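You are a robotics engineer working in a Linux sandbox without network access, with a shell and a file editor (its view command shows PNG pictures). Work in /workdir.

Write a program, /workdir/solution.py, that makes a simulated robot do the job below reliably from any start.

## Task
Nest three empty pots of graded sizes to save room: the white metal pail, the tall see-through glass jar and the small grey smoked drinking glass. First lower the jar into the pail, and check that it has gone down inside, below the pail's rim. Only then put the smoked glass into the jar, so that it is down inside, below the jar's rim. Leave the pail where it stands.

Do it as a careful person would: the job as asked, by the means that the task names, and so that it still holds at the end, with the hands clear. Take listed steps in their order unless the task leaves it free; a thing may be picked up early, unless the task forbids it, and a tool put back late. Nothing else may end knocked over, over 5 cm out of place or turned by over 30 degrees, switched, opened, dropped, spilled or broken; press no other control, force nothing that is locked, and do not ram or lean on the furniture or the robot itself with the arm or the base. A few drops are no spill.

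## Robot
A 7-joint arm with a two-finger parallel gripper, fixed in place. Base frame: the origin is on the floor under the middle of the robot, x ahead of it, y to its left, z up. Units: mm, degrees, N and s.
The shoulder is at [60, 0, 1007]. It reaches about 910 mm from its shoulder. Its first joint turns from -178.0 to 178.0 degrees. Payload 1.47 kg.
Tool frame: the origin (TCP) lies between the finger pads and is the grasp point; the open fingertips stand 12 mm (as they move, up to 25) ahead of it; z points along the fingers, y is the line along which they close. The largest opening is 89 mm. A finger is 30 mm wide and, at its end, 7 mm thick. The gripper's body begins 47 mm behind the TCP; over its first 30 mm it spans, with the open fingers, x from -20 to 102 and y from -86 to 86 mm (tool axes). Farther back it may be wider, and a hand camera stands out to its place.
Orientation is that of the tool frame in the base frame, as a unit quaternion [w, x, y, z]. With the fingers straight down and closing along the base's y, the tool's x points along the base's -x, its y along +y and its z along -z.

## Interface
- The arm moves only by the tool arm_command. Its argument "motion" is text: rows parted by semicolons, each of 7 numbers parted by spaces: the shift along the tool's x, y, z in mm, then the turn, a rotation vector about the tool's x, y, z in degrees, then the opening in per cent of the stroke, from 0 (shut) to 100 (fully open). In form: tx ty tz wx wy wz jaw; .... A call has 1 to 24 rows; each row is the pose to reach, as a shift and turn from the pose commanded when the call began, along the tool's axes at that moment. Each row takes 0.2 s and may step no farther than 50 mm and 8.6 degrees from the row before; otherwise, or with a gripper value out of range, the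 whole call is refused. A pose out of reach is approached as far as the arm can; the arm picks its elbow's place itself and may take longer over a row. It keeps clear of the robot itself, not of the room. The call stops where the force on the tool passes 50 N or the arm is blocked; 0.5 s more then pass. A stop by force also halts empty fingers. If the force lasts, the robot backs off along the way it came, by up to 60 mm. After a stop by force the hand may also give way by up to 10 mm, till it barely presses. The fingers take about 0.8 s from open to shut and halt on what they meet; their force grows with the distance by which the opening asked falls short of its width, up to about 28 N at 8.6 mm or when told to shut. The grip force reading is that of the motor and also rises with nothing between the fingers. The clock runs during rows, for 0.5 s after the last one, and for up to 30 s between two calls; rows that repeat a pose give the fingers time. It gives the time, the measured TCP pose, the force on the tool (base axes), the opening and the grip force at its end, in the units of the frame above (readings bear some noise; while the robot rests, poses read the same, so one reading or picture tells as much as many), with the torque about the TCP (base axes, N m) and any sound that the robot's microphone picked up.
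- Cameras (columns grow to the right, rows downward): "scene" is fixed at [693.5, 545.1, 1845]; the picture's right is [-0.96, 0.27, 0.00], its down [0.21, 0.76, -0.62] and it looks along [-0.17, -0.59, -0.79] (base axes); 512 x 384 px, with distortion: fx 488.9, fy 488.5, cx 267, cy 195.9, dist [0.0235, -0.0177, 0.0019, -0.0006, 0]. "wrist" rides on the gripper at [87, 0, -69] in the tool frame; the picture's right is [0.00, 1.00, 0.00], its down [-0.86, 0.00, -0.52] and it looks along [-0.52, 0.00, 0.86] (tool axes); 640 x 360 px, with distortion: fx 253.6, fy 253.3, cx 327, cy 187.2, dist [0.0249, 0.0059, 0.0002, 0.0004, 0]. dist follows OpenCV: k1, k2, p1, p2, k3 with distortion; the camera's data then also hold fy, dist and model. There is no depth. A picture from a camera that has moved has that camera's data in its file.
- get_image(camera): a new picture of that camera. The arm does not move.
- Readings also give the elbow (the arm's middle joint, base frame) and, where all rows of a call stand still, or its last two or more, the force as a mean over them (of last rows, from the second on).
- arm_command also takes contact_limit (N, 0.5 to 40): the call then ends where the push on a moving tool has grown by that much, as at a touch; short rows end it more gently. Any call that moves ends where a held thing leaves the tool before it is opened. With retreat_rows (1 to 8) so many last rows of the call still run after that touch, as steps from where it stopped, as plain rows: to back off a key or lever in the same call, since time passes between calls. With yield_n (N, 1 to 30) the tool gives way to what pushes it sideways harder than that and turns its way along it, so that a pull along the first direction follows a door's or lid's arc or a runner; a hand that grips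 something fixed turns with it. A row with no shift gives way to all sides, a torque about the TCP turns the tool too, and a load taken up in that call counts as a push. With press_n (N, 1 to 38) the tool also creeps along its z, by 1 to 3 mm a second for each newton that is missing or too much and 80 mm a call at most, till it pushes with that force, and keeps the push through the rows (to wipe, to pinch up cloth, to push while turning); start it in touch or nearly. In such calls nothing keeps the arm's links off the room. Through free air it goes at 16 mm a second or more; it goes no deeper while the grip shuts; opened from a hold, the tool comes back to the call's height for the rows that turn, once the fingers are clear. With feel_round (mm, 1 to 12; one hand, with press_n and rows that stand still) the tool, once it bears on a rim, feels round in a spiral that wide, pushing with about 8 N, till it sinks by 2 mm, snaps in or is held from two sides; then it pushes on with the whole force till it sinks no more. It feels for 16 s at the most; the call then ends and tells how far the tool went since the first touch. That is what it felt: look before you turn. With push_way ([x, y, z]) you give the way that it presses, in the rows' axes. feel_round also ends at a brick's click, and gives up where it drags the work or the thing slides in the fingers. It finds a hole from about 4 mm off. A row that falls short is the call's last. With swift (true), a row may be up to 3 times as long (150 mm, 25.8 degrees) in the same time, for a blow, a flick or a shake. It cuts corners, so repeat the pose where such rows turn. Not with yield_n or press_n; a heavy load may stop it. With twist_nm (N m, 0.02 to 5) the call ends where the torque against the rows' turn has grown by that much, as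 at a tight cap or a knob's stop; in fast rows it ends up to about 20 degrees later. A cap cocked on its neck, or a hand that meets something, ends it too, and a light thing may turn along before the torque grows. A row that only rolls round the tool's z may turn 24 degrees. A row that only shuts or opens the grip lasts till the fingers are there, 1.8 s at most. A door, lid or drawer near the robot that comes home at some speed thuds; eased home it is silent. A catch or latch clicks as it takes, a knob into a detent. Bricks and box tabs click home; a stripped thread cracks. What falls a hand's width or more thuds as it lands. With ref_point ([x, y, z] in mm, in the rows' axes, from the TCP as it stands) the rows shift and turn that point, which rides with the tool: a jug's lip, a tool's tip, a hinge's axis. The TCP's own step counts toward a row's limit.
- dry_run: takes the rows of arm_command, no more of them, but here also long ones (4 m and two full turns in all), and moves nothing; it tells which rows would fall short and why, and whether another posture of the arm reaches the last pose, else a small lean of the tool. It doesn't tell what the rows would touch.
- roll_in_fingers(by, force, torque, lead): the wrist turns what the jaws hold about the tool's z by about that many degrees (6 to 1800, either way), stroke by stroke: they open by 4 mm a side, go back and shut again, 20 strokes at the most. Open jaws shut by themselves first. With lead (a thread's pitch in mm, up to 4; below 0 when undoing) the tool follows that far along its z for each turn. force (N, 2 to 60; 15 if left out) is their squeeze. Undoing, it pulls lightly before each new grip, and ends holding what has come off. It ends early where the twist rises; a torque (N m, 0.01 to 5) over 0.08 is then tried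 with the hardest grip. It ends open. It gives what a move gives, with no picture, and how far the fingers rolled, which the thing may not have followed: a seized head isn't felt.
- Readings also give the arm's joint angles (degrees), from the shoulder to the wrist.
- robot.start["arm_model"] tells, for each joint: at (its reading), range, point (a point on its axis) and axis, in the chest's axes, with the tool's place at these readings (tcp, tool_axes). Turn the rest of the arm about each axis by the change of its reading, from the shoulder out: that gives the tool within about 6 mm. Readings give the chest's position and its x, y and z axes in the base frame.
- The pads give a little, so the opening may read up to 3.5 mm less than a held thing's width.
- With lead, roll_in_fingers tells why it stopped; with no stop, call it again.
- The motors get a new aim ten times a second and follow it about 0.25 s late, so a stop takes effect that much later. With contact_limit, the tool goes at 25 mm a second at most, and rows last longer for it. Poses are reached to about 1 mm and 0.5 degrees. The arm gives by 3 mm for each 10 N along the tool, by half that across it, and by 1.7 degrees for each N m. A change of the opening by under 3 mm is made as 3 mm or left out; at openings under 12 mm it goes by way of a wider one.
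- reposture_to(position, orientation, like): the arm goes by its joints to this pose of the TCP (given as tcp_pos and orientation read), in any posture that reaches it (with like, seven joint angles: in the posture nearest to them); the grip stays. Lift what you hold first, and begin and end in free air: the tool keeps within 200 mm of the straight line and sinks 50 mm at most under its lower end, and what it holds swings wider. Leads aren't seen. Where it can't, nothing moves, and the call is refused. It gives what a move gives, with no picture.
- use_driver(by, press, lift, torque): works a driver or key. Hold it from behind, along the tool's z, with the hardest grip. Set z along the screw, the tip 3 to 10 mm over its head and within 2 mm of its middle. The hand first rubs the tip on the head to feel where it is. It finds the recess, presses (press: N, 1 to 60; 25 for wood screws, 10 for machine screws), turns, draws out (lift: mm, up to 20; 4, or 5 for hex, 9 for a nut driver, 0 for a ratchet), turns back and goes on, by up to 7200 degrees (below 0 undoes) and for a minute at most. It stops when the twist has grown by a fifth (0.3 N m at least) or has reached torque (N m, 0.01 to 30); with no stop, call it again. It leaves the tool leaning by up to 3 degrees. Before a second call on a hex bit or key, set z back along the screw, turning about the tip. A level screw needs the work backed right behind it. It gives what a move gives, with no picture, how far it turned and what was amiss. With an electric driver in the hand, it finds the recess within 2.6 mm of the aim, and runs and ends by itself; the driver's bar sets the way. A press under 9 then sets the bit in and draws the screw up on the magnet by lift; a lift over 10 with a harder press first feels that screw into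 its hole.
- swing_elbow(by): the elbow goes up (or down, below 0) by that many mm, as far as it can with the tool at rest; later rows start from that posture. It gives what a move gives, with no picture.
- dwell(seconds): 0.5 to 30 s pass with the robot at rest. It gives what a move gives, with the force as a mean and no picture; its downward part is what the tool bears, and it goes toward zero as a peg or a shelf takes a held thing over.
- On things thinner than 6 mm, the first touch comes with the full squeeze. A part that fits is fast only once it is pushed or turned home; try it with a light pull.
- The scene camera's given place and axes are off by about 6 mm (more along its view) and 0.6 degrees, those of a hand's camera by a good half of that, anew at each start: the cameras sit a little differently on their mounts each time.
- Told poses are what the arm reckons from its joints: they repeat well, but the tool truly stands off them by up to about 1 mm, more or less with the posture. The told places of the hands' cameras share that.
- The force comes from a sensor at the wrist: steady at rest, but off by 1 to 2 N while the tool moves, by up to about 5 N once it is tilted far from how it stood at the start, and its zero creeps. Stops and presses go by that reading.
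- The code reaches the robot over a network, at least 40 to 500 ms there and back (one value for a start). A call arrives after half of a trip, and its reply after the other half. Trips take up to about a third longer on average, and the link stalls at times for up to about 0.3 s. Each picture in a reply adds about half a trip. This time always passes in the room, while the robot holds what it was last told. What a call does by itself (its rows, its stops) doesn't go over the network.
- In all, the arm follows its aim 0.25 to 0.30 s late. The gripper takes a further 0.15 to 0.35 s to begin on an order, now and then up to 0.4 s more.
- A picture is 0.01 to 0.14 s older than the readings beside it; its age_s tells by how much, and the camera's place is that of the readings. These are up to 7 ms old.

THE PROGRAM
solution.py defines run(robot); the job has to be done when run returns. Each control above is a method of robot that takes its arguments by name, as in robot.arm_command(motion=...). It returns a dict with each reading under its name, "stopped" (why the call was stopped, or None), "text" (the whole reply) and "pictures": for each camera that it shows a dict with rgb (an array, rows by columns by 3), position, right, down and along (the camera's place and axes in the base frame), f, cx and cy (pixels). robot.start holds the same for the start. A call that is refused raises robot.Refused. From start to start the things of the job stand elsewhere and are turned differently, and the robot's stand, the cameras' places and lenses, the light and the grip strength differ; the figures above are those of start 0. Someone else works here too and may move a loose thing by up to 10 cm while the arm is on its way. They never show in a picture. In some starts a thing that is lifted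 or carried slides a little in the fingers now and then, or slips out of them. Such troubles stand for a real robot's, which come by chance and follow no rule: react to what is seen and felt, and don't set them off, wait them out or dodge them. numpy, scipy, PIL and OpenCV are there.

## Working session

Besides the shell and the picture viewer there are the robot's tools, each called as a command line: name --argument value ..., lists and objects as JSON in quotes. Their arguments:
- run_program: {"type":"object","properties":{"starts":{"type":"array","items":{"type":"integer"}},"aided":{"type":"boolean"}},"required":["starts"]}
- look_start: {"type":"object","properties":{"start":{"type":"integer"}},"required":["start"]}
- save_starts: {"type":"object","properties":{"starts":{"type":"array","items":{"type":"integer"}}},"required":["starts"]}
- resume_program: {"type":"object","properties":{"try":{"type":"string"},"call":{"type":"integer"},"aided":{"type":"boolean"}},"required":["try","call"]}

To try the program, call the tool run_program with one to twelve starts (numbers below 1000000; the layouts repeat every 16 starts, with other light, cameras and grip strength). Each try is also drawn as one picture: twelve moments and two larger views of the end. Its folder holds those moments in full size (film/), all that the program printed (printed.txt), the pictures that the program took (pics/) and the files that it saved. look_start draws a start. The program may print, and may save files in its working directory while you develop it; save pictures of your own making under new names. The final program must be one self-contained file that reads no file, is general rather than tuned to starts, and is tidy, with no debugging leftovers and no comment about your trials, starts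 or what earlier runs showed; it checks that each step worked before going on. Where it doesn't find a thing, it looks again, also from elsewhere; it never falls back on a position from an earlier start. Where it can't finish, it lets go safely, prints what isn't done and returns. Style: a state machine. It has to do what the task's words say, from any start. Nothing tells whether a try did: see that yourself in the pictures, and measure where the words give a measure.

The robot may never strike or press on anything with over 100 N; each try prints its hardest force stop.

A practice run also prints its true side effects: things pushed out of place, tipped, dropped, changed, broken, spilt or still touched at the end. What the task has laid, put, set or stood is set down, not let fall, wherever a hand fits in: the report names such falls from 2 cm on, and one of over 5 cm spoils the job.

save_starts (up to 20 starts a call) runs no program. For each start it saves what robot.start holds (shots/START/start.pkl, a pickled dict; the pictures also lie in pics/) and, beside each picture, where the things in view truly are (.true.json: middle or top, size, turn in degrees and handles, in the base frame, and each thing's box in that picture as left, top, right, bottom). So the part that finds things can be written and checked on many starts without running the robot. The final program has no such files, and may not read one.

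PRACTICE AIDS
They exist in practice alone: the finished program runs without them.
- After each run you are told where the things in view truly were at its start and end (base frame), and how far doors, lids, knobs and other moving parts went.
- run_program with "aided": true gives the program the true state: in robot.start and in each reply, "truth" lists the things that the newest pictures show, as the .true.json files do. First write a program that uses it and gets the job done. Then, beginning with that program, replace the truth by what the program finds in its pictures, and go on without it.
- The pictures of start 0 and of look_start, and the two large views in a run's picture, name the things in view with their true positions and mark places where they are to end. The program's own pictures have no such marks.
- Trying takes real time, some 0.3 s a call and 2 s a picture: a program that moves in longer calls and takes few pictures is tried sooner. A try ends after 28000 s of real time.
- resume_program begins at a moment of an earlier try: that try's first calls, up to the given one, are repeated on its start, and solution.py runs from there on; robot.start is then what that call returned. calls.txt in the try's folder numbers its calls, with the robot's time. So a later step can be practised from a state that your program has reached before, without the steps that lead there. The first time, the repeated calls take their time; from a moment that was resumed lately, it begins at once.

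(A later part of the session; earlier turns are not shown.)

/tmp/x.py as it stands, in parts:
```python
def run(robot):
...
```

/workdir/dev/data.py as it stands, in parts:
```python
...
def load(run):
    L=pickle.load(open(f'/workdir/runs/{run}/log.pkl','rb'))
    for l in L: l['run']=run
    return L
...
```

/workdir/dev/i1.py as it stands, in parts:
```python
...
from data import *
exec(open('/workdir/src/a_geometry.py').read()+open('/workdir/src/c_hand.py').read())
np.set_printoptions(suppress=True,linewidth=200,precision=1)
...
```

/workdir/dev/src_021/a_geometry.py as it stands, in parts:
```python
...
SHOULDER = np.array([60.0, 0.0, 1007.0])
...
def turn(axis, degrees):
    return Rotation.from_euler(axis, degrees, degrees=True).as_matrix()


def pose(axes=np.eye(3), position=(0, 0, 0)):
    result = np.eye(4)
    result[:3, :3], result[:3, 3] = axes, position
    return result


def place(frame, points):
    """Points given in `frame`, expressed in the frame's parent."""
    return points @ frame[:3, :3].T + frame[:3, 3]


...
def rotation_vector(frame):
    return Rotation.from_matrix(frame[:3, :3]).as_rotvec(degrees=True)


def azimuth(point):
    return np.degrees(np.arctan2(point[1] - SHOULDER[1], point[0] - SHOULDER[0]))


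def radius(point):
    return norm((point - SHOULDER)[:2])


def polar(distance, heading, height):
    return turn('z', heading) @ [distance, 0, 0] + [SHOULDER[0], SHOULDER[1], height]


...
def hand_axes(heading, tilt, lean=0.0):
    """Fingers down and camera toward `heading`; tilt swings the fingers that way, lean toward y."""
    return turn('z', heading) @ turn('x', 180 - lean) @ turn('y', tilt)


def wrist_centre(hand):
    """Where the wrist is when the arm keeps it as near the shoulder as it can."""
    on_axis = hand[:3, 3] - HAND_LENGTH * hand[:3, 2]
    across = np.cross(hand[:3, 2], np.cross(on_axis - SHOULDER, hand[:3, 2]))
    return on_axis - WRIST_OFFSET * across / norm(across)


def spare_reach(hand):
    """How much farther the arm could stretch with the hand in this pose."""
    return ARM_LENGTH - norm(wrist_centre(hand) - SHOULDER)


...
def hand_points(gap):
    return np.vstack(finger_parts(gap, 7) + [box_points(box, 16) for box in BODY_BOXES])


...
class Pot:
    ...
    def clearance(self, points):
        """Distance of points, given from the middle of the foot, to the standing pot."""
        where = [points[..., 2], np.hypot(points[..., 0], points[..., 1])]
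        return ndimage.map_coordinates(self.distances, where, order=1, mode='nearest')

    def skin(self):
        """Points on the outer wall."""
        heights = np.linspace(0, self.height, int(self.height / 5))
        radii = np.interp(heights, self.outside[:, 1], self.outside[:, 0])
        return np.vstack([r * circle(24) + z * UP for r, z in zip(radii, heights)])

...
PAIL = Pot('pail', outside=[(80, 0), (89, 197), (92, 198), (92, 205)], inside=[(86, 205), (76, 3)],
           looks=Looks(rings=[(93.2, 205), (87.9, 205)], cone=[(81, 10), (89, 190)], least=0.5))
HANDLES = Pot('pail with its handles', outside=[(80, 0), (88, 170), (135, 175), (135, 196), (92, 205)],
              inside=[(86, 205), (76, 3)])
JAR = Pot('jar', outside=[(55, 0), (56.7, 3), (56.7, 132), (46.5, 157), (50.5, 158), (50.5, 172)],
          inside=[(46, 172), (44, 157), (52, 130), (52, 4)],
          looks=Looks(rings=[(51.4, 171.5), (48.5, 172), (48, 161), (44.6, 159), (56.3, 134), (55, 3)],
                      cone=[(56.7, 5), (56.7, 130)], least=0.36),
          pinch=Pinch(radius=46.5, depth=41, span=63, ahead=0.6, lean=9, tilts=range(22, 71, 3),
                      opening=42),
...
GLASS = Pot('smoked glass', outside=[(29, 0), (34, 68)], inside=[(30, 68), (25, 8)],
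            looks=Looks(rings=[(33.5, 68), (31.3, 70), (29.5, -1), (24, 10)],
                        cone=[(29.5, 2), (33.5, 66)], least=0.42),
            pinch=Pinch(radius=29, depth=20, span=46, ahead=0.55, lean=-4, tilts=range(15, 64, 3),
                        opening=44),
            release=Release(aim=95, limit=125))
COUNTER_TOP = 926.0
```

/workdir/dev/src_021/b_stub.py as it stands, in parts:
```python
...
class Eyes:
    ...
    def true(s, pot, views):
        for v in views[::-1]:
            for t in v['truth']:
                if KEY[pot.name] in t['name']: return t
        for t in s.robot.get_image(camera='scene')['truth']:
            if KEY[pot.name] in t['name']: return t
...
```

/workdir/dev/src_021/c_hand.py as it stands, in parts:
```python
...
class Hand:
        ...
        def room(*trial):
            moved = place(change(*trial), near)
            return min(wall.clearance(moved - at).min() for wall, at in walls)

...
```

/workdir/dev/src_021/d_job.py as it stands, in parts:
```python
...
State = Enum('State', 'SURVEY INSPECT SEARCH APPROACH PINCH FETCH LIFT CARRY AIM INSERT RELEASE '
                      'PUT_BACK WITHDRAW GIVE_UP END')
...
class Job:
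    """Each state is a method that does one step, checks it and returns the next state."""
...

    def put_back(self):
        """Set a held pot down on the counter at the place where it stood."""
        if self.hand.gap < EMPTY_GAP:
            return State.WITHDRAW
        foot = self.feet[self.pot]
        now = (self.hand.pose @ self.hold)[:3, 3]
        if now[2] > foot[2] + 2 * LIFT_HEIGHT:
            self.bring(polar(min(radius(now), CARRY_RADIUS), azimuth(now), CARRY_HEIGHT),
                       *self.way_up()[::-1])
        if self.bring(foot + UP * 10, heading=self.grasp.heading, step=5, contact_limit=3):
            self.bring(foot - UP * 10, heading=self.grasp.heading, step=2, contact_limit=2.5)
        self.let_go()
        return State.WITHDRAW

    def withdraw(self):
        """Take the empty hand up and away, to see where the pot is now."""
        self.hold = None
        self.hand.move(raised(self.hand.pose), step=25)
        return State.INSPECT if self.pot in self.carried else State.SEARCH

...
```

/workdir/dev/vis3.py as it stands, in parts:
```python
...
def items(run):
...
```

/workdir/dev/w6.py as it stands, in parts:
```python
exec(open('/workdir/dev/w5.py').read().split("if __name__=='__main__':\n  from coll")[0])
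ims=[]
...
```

resume_program --try "021_start208" --call 34

```text
start 208: the program ran to its end; ended at 60 s after 1 calls; force stops 0; side effects: glass jar is still touched; picture: runs/022_start208/film.png
truly, at the start (base frame, mm): tall glass jar middle [793.0, -108.0, 1013.0], turned -15.0 degrees; detergent pail middle [705.0, 154.0, 1028.0], turned -88.0 degrees; smoked glass middle [712.0, -242.0, 961.0], turned -61.0 degrees
truly, at the end (base frame, mm): tall glass jar middle [708.0, 154.0, 1146.0], turned 13.0 degrees; detergent pail middle [705.0, 154.0, 1028.0], turned -88.0 degrees; smoked glass middle [712.0, -242.0, 961.0], turned -61.0 degrees; cream hinged tin lid middle [799.0, 410.0, 988.0], turned to -0.0 degrees (shut 0.0, open 105.0); sealed softener can middle [985.0, 127.0, 1066.0], turned -93.0 degrees; cream hinged tin middle [800.0, 410.0, 955.0], turned -90.0 degrees; yellow duster middle [583.0, 488.0, 926.0], its own corners [[464.0, 569.0, 926.0], [499.0, 375.0, 926.0], [695.0, 410.0, 926.0], [660.0, 604.0, 926.0]], 100% lying open
truly, parts that move: cream hinged tin lid turns from 0 (shut) to 105 (open) degrees: -0 at the start, -0 to -0 on the way, -0 at the end; green soap dispenser pump slides from 0 (shut) to 13 (open) mm: -0 at the start, -0 to -0 on the way, -0 at the end; pink soap dispenser pump slides from 0 (shut) to 13 (open) mm: -0 at the start, -0 to -0 on the way, -0 at the end
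time_s: 54.5
tcp_pos: [676.1, 193.5, 1298.0]
orientation: [-0.121, 0.95, 0.143, 0.25]
ft_force: [0.2, 0.6, -5.3]
wrist_torque: [0.13, 0.12, -0.03]
finger_gap: 11.6
gripper_force: 26.0
joint angles: [10.5, 37.6, 12.8, 17.5, 0.6, 94.3, 1.6]
elbow: [274.0, 52.0, 1207.8]
joints allow a turn about the tool's z of: [0.0, 0.0]
chest position: [0.2, -0.0, 1006.9]
chest axes: [[1.0, 0.0, -0.0002], [0.0, 1.0, 0.0], [0.0002, 0.0, 1.0]]
aim [ 689.9  197.9 1184.3] rows 24
time_s: 60.1
tcp_pos: [692.0, 199.0, 1212.3]
orientation: [-0.111, 0.964, 0.139, 0.198]
ft_force: [0.1, 0.7, -4.7]
wrist_torque: [0.13, 0.08, -0.02]
finger_gap: 11.2
gripper_force: 26.1
joint angles: [14.4, 55.6, 11.1, -4.1, -1.1, 103.9, 1.9]
elbow: [320.1, 77.0, 1130.1]
out of reach, approached as far as the arm can: row 21 (row 21: joint 4 at its end (1 is at the shoulder); short by 8.0 mm and 0.0 degrees)
joints allow a turn about the tool's z of: [170.0, -170.0]
chest position: [0.1, -0.0, 1006.9]
chest axes: [[1.0, 0.0, -0.0001], [0.0, 1.0, 0.0], [0.0001, 0.0, 1.0]]
False
```

```bash
cd /workdir && python3 - <<'EOF'
import pickle,numpy as np,glob
np.set_printoptions(suppress=True,precision=2,linewidth=200)
s=pickle.load(open(sorted(glob.glob('shots/*/start.pkl'))[0],'rb'))
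m=s['arm_model']
print(type(m), m if not isinstance(m,dict) else m.keys())
for k,v in m.items():
    if isinstance(v,list) and isinstance(v[0],dict):
        for j in v: print(j)
    else: print(k,v)
print([k for k in s])
EOF
ls dev; grep -l arm_model dev/*.py
```

```text
<class 'dict'> dict_keys(['at', 'range', 'point', 'axis', 'slides', 'tcp', 'tool_axes'])
at [37.54, -3.2, 0.05, 56.91, 0.02, 126.3, -142.36]
range [[-175.0, 175.0], [-116.0, 118.0], [-175.0, 175.0], [-3.0, 181.0], [-175.0, 175.0], [-95.0, 178.0], [-175.0, 175.0]]
point [[60.0, 0.0, 0.0], [60.0, 0.0, 0.0], [47.0, -10.0, 292.5], [88.6, 22.0, 295.5], [271.0, 162.4, 560.6], [271.0, 162.4, 560.6], [331.2, 208.8, 463.6]]
axis [[0.0, 0.0, 1.0], [-0.6093, 0.793, 0.0], [-0.0443, -0.034, 0.9984], [-0.6099, 0.7925, 0.0], [0.6388, 0.4916, 0.5918], [-0.61, 0.7924, 0.0002], [-0.0004, 0.0, -1.0]]
slides [False, False, False, False, False, False, False]
tcp [331.1, 208.8, 313.8]
tool_axes [[-1.0, 0.0009, 0.0004], [0.0009, 1.0, 0.0], [-0.0004, 0.0, -1.0]]
['stopped', 'text', 'time_s', 'tcp_pos', 'orientation', 'ft_force', 'wrist_torque', 'finger_gap', 'gripper_force', 'joint angles', 'elbow', 'chest position', 'chest axes', 'pictures', 'arm_model']
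c1.py
data.py
delta.pkl
e1.py
e10.py
e2.py
e3.py
e4.py
e5.py
e6.py
e7.py
e8.py
e9.py
h0.py
h1.py
h2.py
h3.py
i1.py
lib0.py
shape.py
shift.pkl
src_021
t1.py
t2.py
v
vis0.py
vis1.py
vis2.py
vis3.py
w0.py
w1.py
w2.py
w3.py
w4.py
w5.py
w6.py
```

```bash
cd /workdir && python3 - <<'EOF'
import pickle,numpy as np,glob,json
np.set_printoptions(suppress=True,precision=0,linewidth=200)
for d in sorted(glob.glob('shots/*'),key=lambda d:int(d.split('/')[1]))[:20]:
    s=pickle.load(open(d+'/start.pkl','rb'))
    T={}
    for f in glob.glob(d+'/**/*.true.json',recursive=True):
        j=json.load(open(f))
        for t in (j if isinstance(j,list) else j.get('things',j.get('truth',[]))):
            T[t['name']]=t.get('centre')
    g=lambda k:[np.array(v) for n,v in T.items() if k in n and v is not None]
    P=[g(k)[0] if g(k) else np.full(3,np.nan) for k in ('pail','glass jar','smoked')]
    pol=lambda p:'%4.0f/%4.0f'%(np.hypot(p[0]-60,p[1]),np.degrees(np.arctan2(p[1],p[0]-60)))
    print(d,np.array(s['tcp_pos']),np.array(s['joint angles']),[pol(p) for p in P],'d',np.array([np.linalg.norm((P[a]-P[b])[:2]) for a,b in((0,1),(0,2),(1,2))]))
EOF
```

```text
shots/0 [ 331.  209. 1321.] [  38.   -3.    0.   57.    0.  126. -142.] [' 663/  13', ' 741/  -8', ' 695/ -20'] d [276. 396. 157.]
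shots/1 [ 320.    6. 1321.] [  89.  -34.  -36.   69.  -28.  136. -142.] [' 485/  16', ' 763/  -9', ' 504/ -12'] d [377. 238. 262.]
shots/2 [ 319.  -26. 1321.] [ 102.  -41.  -33.   67.  -37.  143. -136.] [' 585/  15', ' 631/ -27', ' 808/ -22'] d [439. 491. 188.]
shots/3 [ 293.  127. 1321.] [  60.  -19.  -18.   71.   -8.  127. -142.] [' 753/  14', ' 766/ -11', ' 688/ -25'] d [319. 478. 196.]
shots/4 [ 320.   13. 1321.] [  84.  -31.  -35.   70.  -24.  134. -145.] [' 523/  41', ' 497/   1', ' 667/  -4'] d [344. 469. 178.]
shots/5 [ 342.  190. 1321.] [  39.   -4.   -4.   58.   -0.  126. -146.] [' 583/  10', ' 781/ -10', ' 564/ -10'] d [313. 204. 217.]
shots/6 [ 294.  127. 1321.] [  69.  -20.  -23.   71.  -10.  128. -139.] [' 519/  19', ' 770/ -12', ' 662/ -21'] d [416. 424. 158.]
shots/7 [ 142. -287. 1348.] [-74.  -5.   0.  52.   0. 133. 106.] [' 527/ -12', ' 648/ -40', ' 716/ -56'] d [307. 499. 205.]
shots/8 [ 313.   69. 1321.] [  81.  -26.  -33.   70.  -18.  131. -141.] [' 599/  65', ' 648/  35', ' 781/  26'] d [322. 489. 175.]
shots/9 [ 301. -109. 1321.] [-40. -18.   9.  72.   4. 127. 151.] [' 521/  36', ' 681/   6', ' 674/  -8'] d [350. 464. 155.]
shots/10 [ 320.  -14. 1321.] [  89.  -35.  -35.   69.  -30.  137. -144.] [' 687/  63', ' 714/  34', ' 666/  20'] d [351. 503. 183.]
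shots/11 [ 316.   57. 1321.] [  70.  -24.  -30.   71.  -15.  129. -148.] [' 694/  14', ' 794/  -9', ' 614/  -9'] d [312. 274. 180.]
shots/12 [ 321.   -3. 1321.] [  81.  -32.  -35.   70.  -25.  134. -148.] [' 466/  25', ' 727/  -8', ' 655/ -21'] d [419. 471. 174.]
shots/13 [ 333.  207. 1321.] [  44.   -3.   -6.   57.   -0.  126. -142.] [' 530/  11', ' 692/ -17', ' 798/ -25'] d [336. 489. 153.]
shots/14 [ 316.   53. 1321.] [  85.  -29.  -34.   70.  -21.  132. -140.] [' 523/  16', ' 542/ -13', ' 784/ -19'] d [268. 465. 252.]
shots/15 [ 320.   22. 1321.] [  83.  -30.  -35.   70.  -23.  133. -144.] [' 584/   5', ' 761/ -13', ' 699/ -29'] d [275. 389. 209.]
```

```bash
cd /workdir && cat > dev/k1.py <<'EOF'
"""kinematic stand-in: perfect eyes, no physics; reports reach and clearance per state"""
import sys, io, contextlib
src=''.join(open('/workdir/src/%s.py'%n).read() for n in ('a_geometry','b_eyes','c_hand','d_job'))
exec(src)
np.set_printoptions(suppress=True,linewidth=220,precision=0)
class Fake:
    class Refused(Exception): pass
    def __init__(s,feet,rng):
        s.P={p:pose(position=f) for p,f in feet.items()}; s.rng=rng
        s.h=pose(hand_axes(180,0),(320,0,1321)); s.gap=89; s.held=None; s.state=''; s.spare={}; s.room={}; s.seq=[]
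        s.start=s.read(); s.skin={p:p.skin()[::3] for p in feet}; s.pts={}
    def read(s,stopped=None):
        x,y,z,w=Rotation.from_matrix(s.h[:3,:3]).as_quat()
        return {'orientation':[w,x,y,z],'tcp_pos':s.h[:3,3].copy(),'finger_gap':s.gap,'stopped':stopped,'joint angles':[0,0,0,60,0,0,0],'text':''}
    def reposture_to(s,position,orientation,like):
        w,x,y,z=orientation; s.h=pose(Rotation.from_quat([x,y,z,w]).as_matrix(),position); return s.read()
    def floor(s,p):
        f=s.P[p][:3,3]
        for r in (JAR,PAIL):
            if r is not p and r.radius>p.radius and norm((s.P[r][:3,3]-f)[:2])<r.radius: return s.P[r][2,3]+r.floor
        return COUNTER_TOP
    def arm_command(s,motion,contact_limit=None):
        h0=s.h.copy(); rows=[np.array(r.split(),float) for r in motion.split(';')]; assert len(rows)<=24; prev=np.eye(4)
        for r in rows:
            st=pose(Rotation.from_rotvec(r[3:6],degrees=True).as_matrix(),r[:3]); d=inv(prev)@st; prev=st
            assert norm(d[:3,3])<=50 and norm(rotation_vector(d))<=8.6,(norm(d[:3,3]),norm(rotation_vector(d)))
        want=rows[0][6]*0.89
        if s.held is not None and want>s.gap:
            f=s.P[s.held][:3,3].copy(); s.fall=f[2]-s.floor(s.held); f[2]=s.floor(s.held); s.P[s.held]=pose(position=f); s.held=None
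        if want<1 and s.held is None:
            p=s.job.pot; s.held=p; s.hold=inv(s.h)@s.P[p]; s.gap=12 if p is JAR else 9.6; s.settled=False
        elif s.held is None: s.gap=want
        g=round(s.gap+(3 if s.held else 0))
        if g not in s.pts: s.pts[g]=hand_points(g)
        for r in rows:
            h=h0@pose(Rotation.from_rotvec(r[3:6],degrees=True).as_matrix(),r[:3]); key=s.state+':'+s.job.pot.name[0]
            sp=spare_reach(h); s.spare[key]=min(s.spare.get(key,99),sp)
            if sp<-6: return s.read()
            s.h=h
            pts=place(h,s.pts[g]); room=[pts[:,2].min()-COUNTER_TOP]
            arm=np.linspace(wrist_centre(h),SHOULDER,12)
            if s.held is not None:
                s.P[s.held]=h@s.hold; sk=place(s.P[s.held],s.skin[s.held])
                if contact_limit and sk[:,2].min()<s.floor(s.held)-0.5: return s.read('touch')
            for p,F in s.P.items():
                if p is s.held: continue
                at=F[:3,3]; w=HANDLES if p is PAIL and s.state not in('insert','release','withdraw') else p
                if not(p is s.job.pot and s.state in('pinch','release','fetch','put_back')): room.append(w.clearance(pts-at).min())
                if s.held is not None:
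                    k=sk[sk[:,2]>at[2]+10]
                    if len(k): room.append(w.clearance(k-at).min())
            s.room[key]=min(s.room.get(key,99),min(room))
        return s.read()
def trial(feet,rng,swing=6):
    R=Fake(feet,rng); job=Job(R); R.job=job
    def find(pot,views,near,reach,*a,**k):
        f=R.P[pot][:3,3]; return f.copy() if norm(f-near)<=reach else None
    def inside(pot,views,rec,at,others):
        f=R.P[pot][:3,3]; return f.copy() if norm((f-at)[:2])<45 else None
    def held(pot,view,hold,others):
        if not R.settled:
            R.settled=True; piv=inv(R.hold)[:3,3]; A=turn('y',-rng.uniform(0,swing)); R.hold=R.hold@pose(A,piv-A@piv)
        return R.hold@pose(inv(R.hold)[:3,:3]@np.eye(3)@R.hold[:3,:3])@pose(turn('z',yaw(R.hold,hold)))
    def yaw(a,b):
        m=(inv(a)@b)[:3,:3]; return np.degrees(np.arctan2(m[1,0]-m[0,1],m[0,0]+m[1,1]))
    e=job.eyes; e.look=lambda:None; e.calibrate=lambda v:None; e.find=find; e.find_inside=inside; e.find_held=held
    def wrap(n):
        f=getattr(job,n)
        def g(): R.state=n; R.seq.append(n[:4]); return f()
        setattr(job,n,g)
    for st in State:
        if st is not State.END: wrap(st.name.lower())
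    with contextlib.redirect_stdout(io.StringIO()): job.run()
    return R,job
def layout(rng):
    while True:
        a=rng.uniform(-20,65); sg=rng.choice([1,1,1,-1])
        f={PAIL:polar(rng.uniform(440,800),a,COUNTER_TOP),JAR:polar(rng.uniform(440,870),a-sg*rng.uniform(12,50),COUNTER_TOP),GLASS:polar(rng.uniform(440,880),a-sg*rng.uniform(12,55),COUNTER_TOP)}
        d=lambda p,q:norm(f[p]-f[q])
        if 210<d(PAIL,JAR)<520 and 170<d(PAIL,GLASS)<600 and 120<d(JAR,GLASS)<350: return f
if __name__=='__main__':
    for seed in range(int(sys.argv[1]),int(sys.argv[2])):
        rng=np.random.default_rng(seed); f=layout(rng); R,job=trial(f,rng)
        bad={k:round(v) for k,v in R.spare.items() if v<1.5}; tight={k:round(v) for k,v in R.room.items() if v<(0 if k[:4] in('inse','rele','fetc') else 3)}
        if len(job.nested)<2 or bad or tight or 'fetc' in R.seq or R.seq.count('aim')>2:
            print(seed,'OK  ' if len(job.nested)==2 else 'FAIL',' '.join('%.0f/%.0f'%(radius(v),azimuth(v)) for v in f.values()),'spare',bad,'room',tight,'fetch',R.seq.count('fetc'),'aim',R.seq.count('aim'),flush=True)
EOF
time (python3 dev/k1.py 0 60 > /tmp/a.txt 2>&1 & python3 dev/k1.py 60 120 > /tmp/b.txt 2>&1; wait); cat /tmp/a.txt /tmp/b.txt | cut -c1-200
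```

```text
0 OK   503/-17 811/15 572/13 spare {} room {'release:s': -2} fetch 1 aim 2
1 OK   638/15 452/55 677/41 spare {'insert:j': -7} room {'release:s': -2} fetch 0 aim 2
2 OK   733/2 480/-33 761/-18 spare {'insert:j': -6} room {'release:s': -1} fetch 0 aim 2
3 OK   704/-6 489/-33 667/-37 spare {'insert:j': -4, 'insert:s': 1, 'release:s': 0} room {'insert:s': -2, 'release:s': -2} fetch 0 aim 2
Traceback (most recent call last):
  File "/workdir/dev/k1.py", line 83, in <module>
    rng=np.random.default_rng(seed); f=layout(rng); R,job=trial(f,rng)
                                                          ~~~~~^^^^^^^
  File "/workdir/dev/k1.py", line 73, in trial
    with contextlib.redirect_stdout(io.StringIO()): job.run()
                                                    ~~~~~~~^^
  File "<string>", line 642, in run
  File "/workdir/dev/k1.py", line 69, in g
    def g(): R.state=n; R.seq.append(n[:4]); return f()
                                                    ~^^
  File "<string>", line 671, in survey
  File "<string>", line 459, in move
  File "<string>", line 443, in send
  File "/workdir/dev/k1.py", line 26, in arm_command
    assert norm(d[:3,3])<=50 and norm(rotation_vector(d))<=8.6,(norm(d[:3,3]),norm(rotation_vector(d)))
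           ^^^^^^^^^^^^^^^^^^^^^^^^^^^^^^^^^^^^^^^^^^^^^^^^^^^
AssertionError: (np.float64(50.52020783805229), np.float64(4.023356807443258))
60 OK   582/64 577/26 449/28 spare {'insert:j': -1} room {'release:s': -2} fetch 0 aim 2
61 OK   607/36 473/80 449/49 spare {'insert:j': -5} room {'release:s': -2} fetch 0 aim 2
62 OK   721/32 564/-7 847/-2 spare {'insert:j': -7, 'release:j': -1} room {'insert:s': -1, 'release:s': -3} fetch 0 aim 2
63 OK   511/28 657/47 516/55 spare {} room {'release:s': -1} fetch 0 aim 2
64 FAIL 464/60 577/105 477/115 spare {} room {} fetch 0 aim 0
65 OK   575/-16 538/-64 702/-40 spare {} room {'insert:s': -1, 'release:s': -2} fetch 0 aim 2
66 OK   466/59 708/29 814/42 spare {} room {} fetch 1 aim 2
67 OK   476/48 676/24 818/29 spare {} room {'release:s': -1} fetch 0 aim 2
68 OK   441/26 621/60 724/78 spare {} room {'release:s': -1} fetch 0 aim 2
69 OK   774/41 794/3 763/26 spare {'insert:j': -3} room {'release:s': -2} fetch 0 aim 2
70 OK   553/-16 748/-34 449/-31 spare {} room {'carry:s': 3, 'release:s': -1} fetch 0 aim 2
71 OK   714/2 713/-18 460/-33 spare {'insert:j': -8, 'insert:s': -2} room {'insert:s': -2, 'release:s': -3} fetch 0 aim 2
72 OK   643/18 772/-13 786/-1 spare {'insert:j': -5} room {} fetch 0 aim 2
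73 OK   754/-13 466/-38 615/-42 spare {'insert:j': -10, 'release:j': -1} room {'release:s': -2} fetch 0 aim 2
74 OK   789/44 775/12 863/5 spare {'insert:j': -4} room {'insert:j': -1, 'release:j': -3, 'release:s': -1} fetch 1 aim 2
75 OK   531/65 479/21 518/46 spare {} room {'insert:s': -2, 'release:s': -3} fetch 0 aim 2
76 FAIL 798/25 623/10 723/2 spare {} room {} fetch 1 aim 0
77 OK   528/47 584/23 612/0 spare {} room {'release:s': -1} fetch 0 aim 2
79 OK   772/58 455/73 495/91 spare {'insert:j': -6, 'insert:s': -1} room {'release:j': 0, 'release:s': -1} fetch 0 aim 2
80 OK   453/43 696/8 539/3 spare {} room {'release:s': -2} fetch 0 aim 2
81 OK   540/-12 459/-59 756/-41 spare {} room {'release:s': -2} fetch 0 aim 2
82 OK   783/6 502/38 598/55 spare {'insert:j': -6} room {'release:j': -2, 'release:s': -1} fetch 0 aim 2
83 OK   666/7 572/-18 549/-43 spare {'insert:j': -7} room {'release:s': -2} fetch 0 aim 2
84 OK   710/42 820/22 763/2 spare {'insert:j': -4, 'insert:s': 1} room {'fetch:j': -2, 'release:s': -3} fetch 1 aim 2
85 OK   607/-16 646/29 789/6 spare {'insert:j': -6} room {'release:s': -2} fetch 0 aim 2
86 OK   501/54 760/28 571/35 spare {} room {'insert:s': -2, 'release:s': -3} fetch 0 aim 2
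87 OK   502/29 647/0 523/-7 spare {} room {'release:s': -2} fetch 0 aim 2
88 OK   688/-2 736/35 494/17 spare {'insert:j': -6, 'insert:s': -2} room {'release:s': -2} fetch 0 aim 2
89 OK   494/1 762/-23 557/-24 spare {} room {'release:s': -1} fetch 0 aim 2
90 OK   627/12 620/-27 495/-30 spare {'insert:j': -3} room {'release:s': -2} fetch 0 aim 2
91 OK   515/21 782/6 850/-8 spare {} room {'release:s': -1} fetch 0 aim 2
92 OK   669/-20 458/-38 528/-53 spare {'insert:j': -3, 'insert:s': 1} room {'release:s': -2} fetch 0 aim 2
93 OK   605/64 627/27 465/10 spare {'insert:j': -4} room {'release:s': -2} fetch 0 aim 2
94 OK   700/0 460/25 555/37 spare {'insert:j': -8, 'release:j': 0, 'insert:s': 0} room {'release:s': -2} fetch 0 aim 2
95 FAIL 736/44 679/67 766/85 spare {'insert:j': -6, 'release:j': -1} room {} fetch 0 aim 1
96 OK   637/42 651/74 741/58 spare {'insert:j': -6} room {'release:s': -2} fetch 0 aim 2
97 OK   781/52 444/29 725/23 spare {'insert:j': -5, 'insert:s': 1} room {'insert:j': 0, 'release:j': -2, 'release:s': -1} fetch 0 aim 2
98 OK   775/14 727/-20 562/1 spare {'insert:j': -6, 'insert:s': 1} room {'release:s': -1} fetch 0 aim 2
99 OK   624/23 858/58 690/47 spare {} room {'release:s': -2} fetch 1 aim 2
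100 OK   544/51 458/2 702/5 spare {} room {'release:s': -2} fetch 0 aim 2
101 OK   647/-17 608/8 727/10 spare {'insert:j': -3} room {'release:s': -2} fetch 0 aim 2
102 OK   737/-6 568/-44 644/-57 spare {'insert:j': -7, 'release:j': 1, 'insert:s': 0} room {'release:s': -1} fetch 0 aim 2
103 OK   692/36 629/6 766/5 spare {'insert:j': -6} room {'release:s': -2} fetch 0 aim 2
104 OK   518/51 494/25 772/8 spare {} room {'release:s': 0} fetch 0 aim 2
105 OK   475/34 658/61 531/84 spare {} room {'release:s': -2} fetch 0 aim 2
106 OK   484/64 640/15 501/38 spare {} room {'release:s': -1} fetch 0 aim 2
107 OK   621/35 756/66 474/65 spare {'insert:j': -4} room {'release:s': -2} fetch 0 aim 2
108 OK   482/53 591/74 473/85 spare {} room {'release:s': 0} fetch 0 aim 2
109 OK   710/26 583/-9 526/8 spare {'insert:j': -7, 'insert:s': -1} room {'release:s': -2} fetch 0 aim 2
110 OK   697/59 656/38 826/44 spare {'insert:j': -5} room {'release:s': -1} fetch 0 aim 2
111 OK   622/-7 723/-48 488/-53 spare {'insert:j': -4} room {'release:s': -2} fetch 0 aim 2
112 OK   699/-18 551/-34 788/-38 spare {'insert:j': -9} room {'insert:s': -2, 'release:s': -3} fetch 0 aim 2
113 OK   492/-14 703/15 879/19 spare {} room {'insert:s': -1, 'release:s': -2} fetch 1 aim 2
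114 OK   761/24 487/6 444/-12 spare {'insert:j': -5, 'insert:s': 0} room {'release:s': -2} fetch 0 aim 2
115 OK   586/-1 826/-23 826/-13 spare {} room {'approach:s': 2, 'fetch:s': -16, 'release:s': -2} fetch 2 aim 2
116 FAIL 785/-5 849/-37 703/-30 spare {} room {} fetch 2 aim 0
117 OK   744/55 726/31 649/39 spare {'insert:j': -8, 'insert:s': -1} room {} fetch 0 aim 2
118 OK   659/16 657/-19 803/-24 spare {'insert:j': -7} room {'release:s': -2} fetch 0 aim 2
119 OK   652/30 526/54 658/48 spare {'insert:j': -6, 'insert:s': 1} room {'insert:s': -2, 'release:s': -3} fetch 0 aim 2
real	1m31.228s
user	1m39.032s
sys	0m0.128s
```

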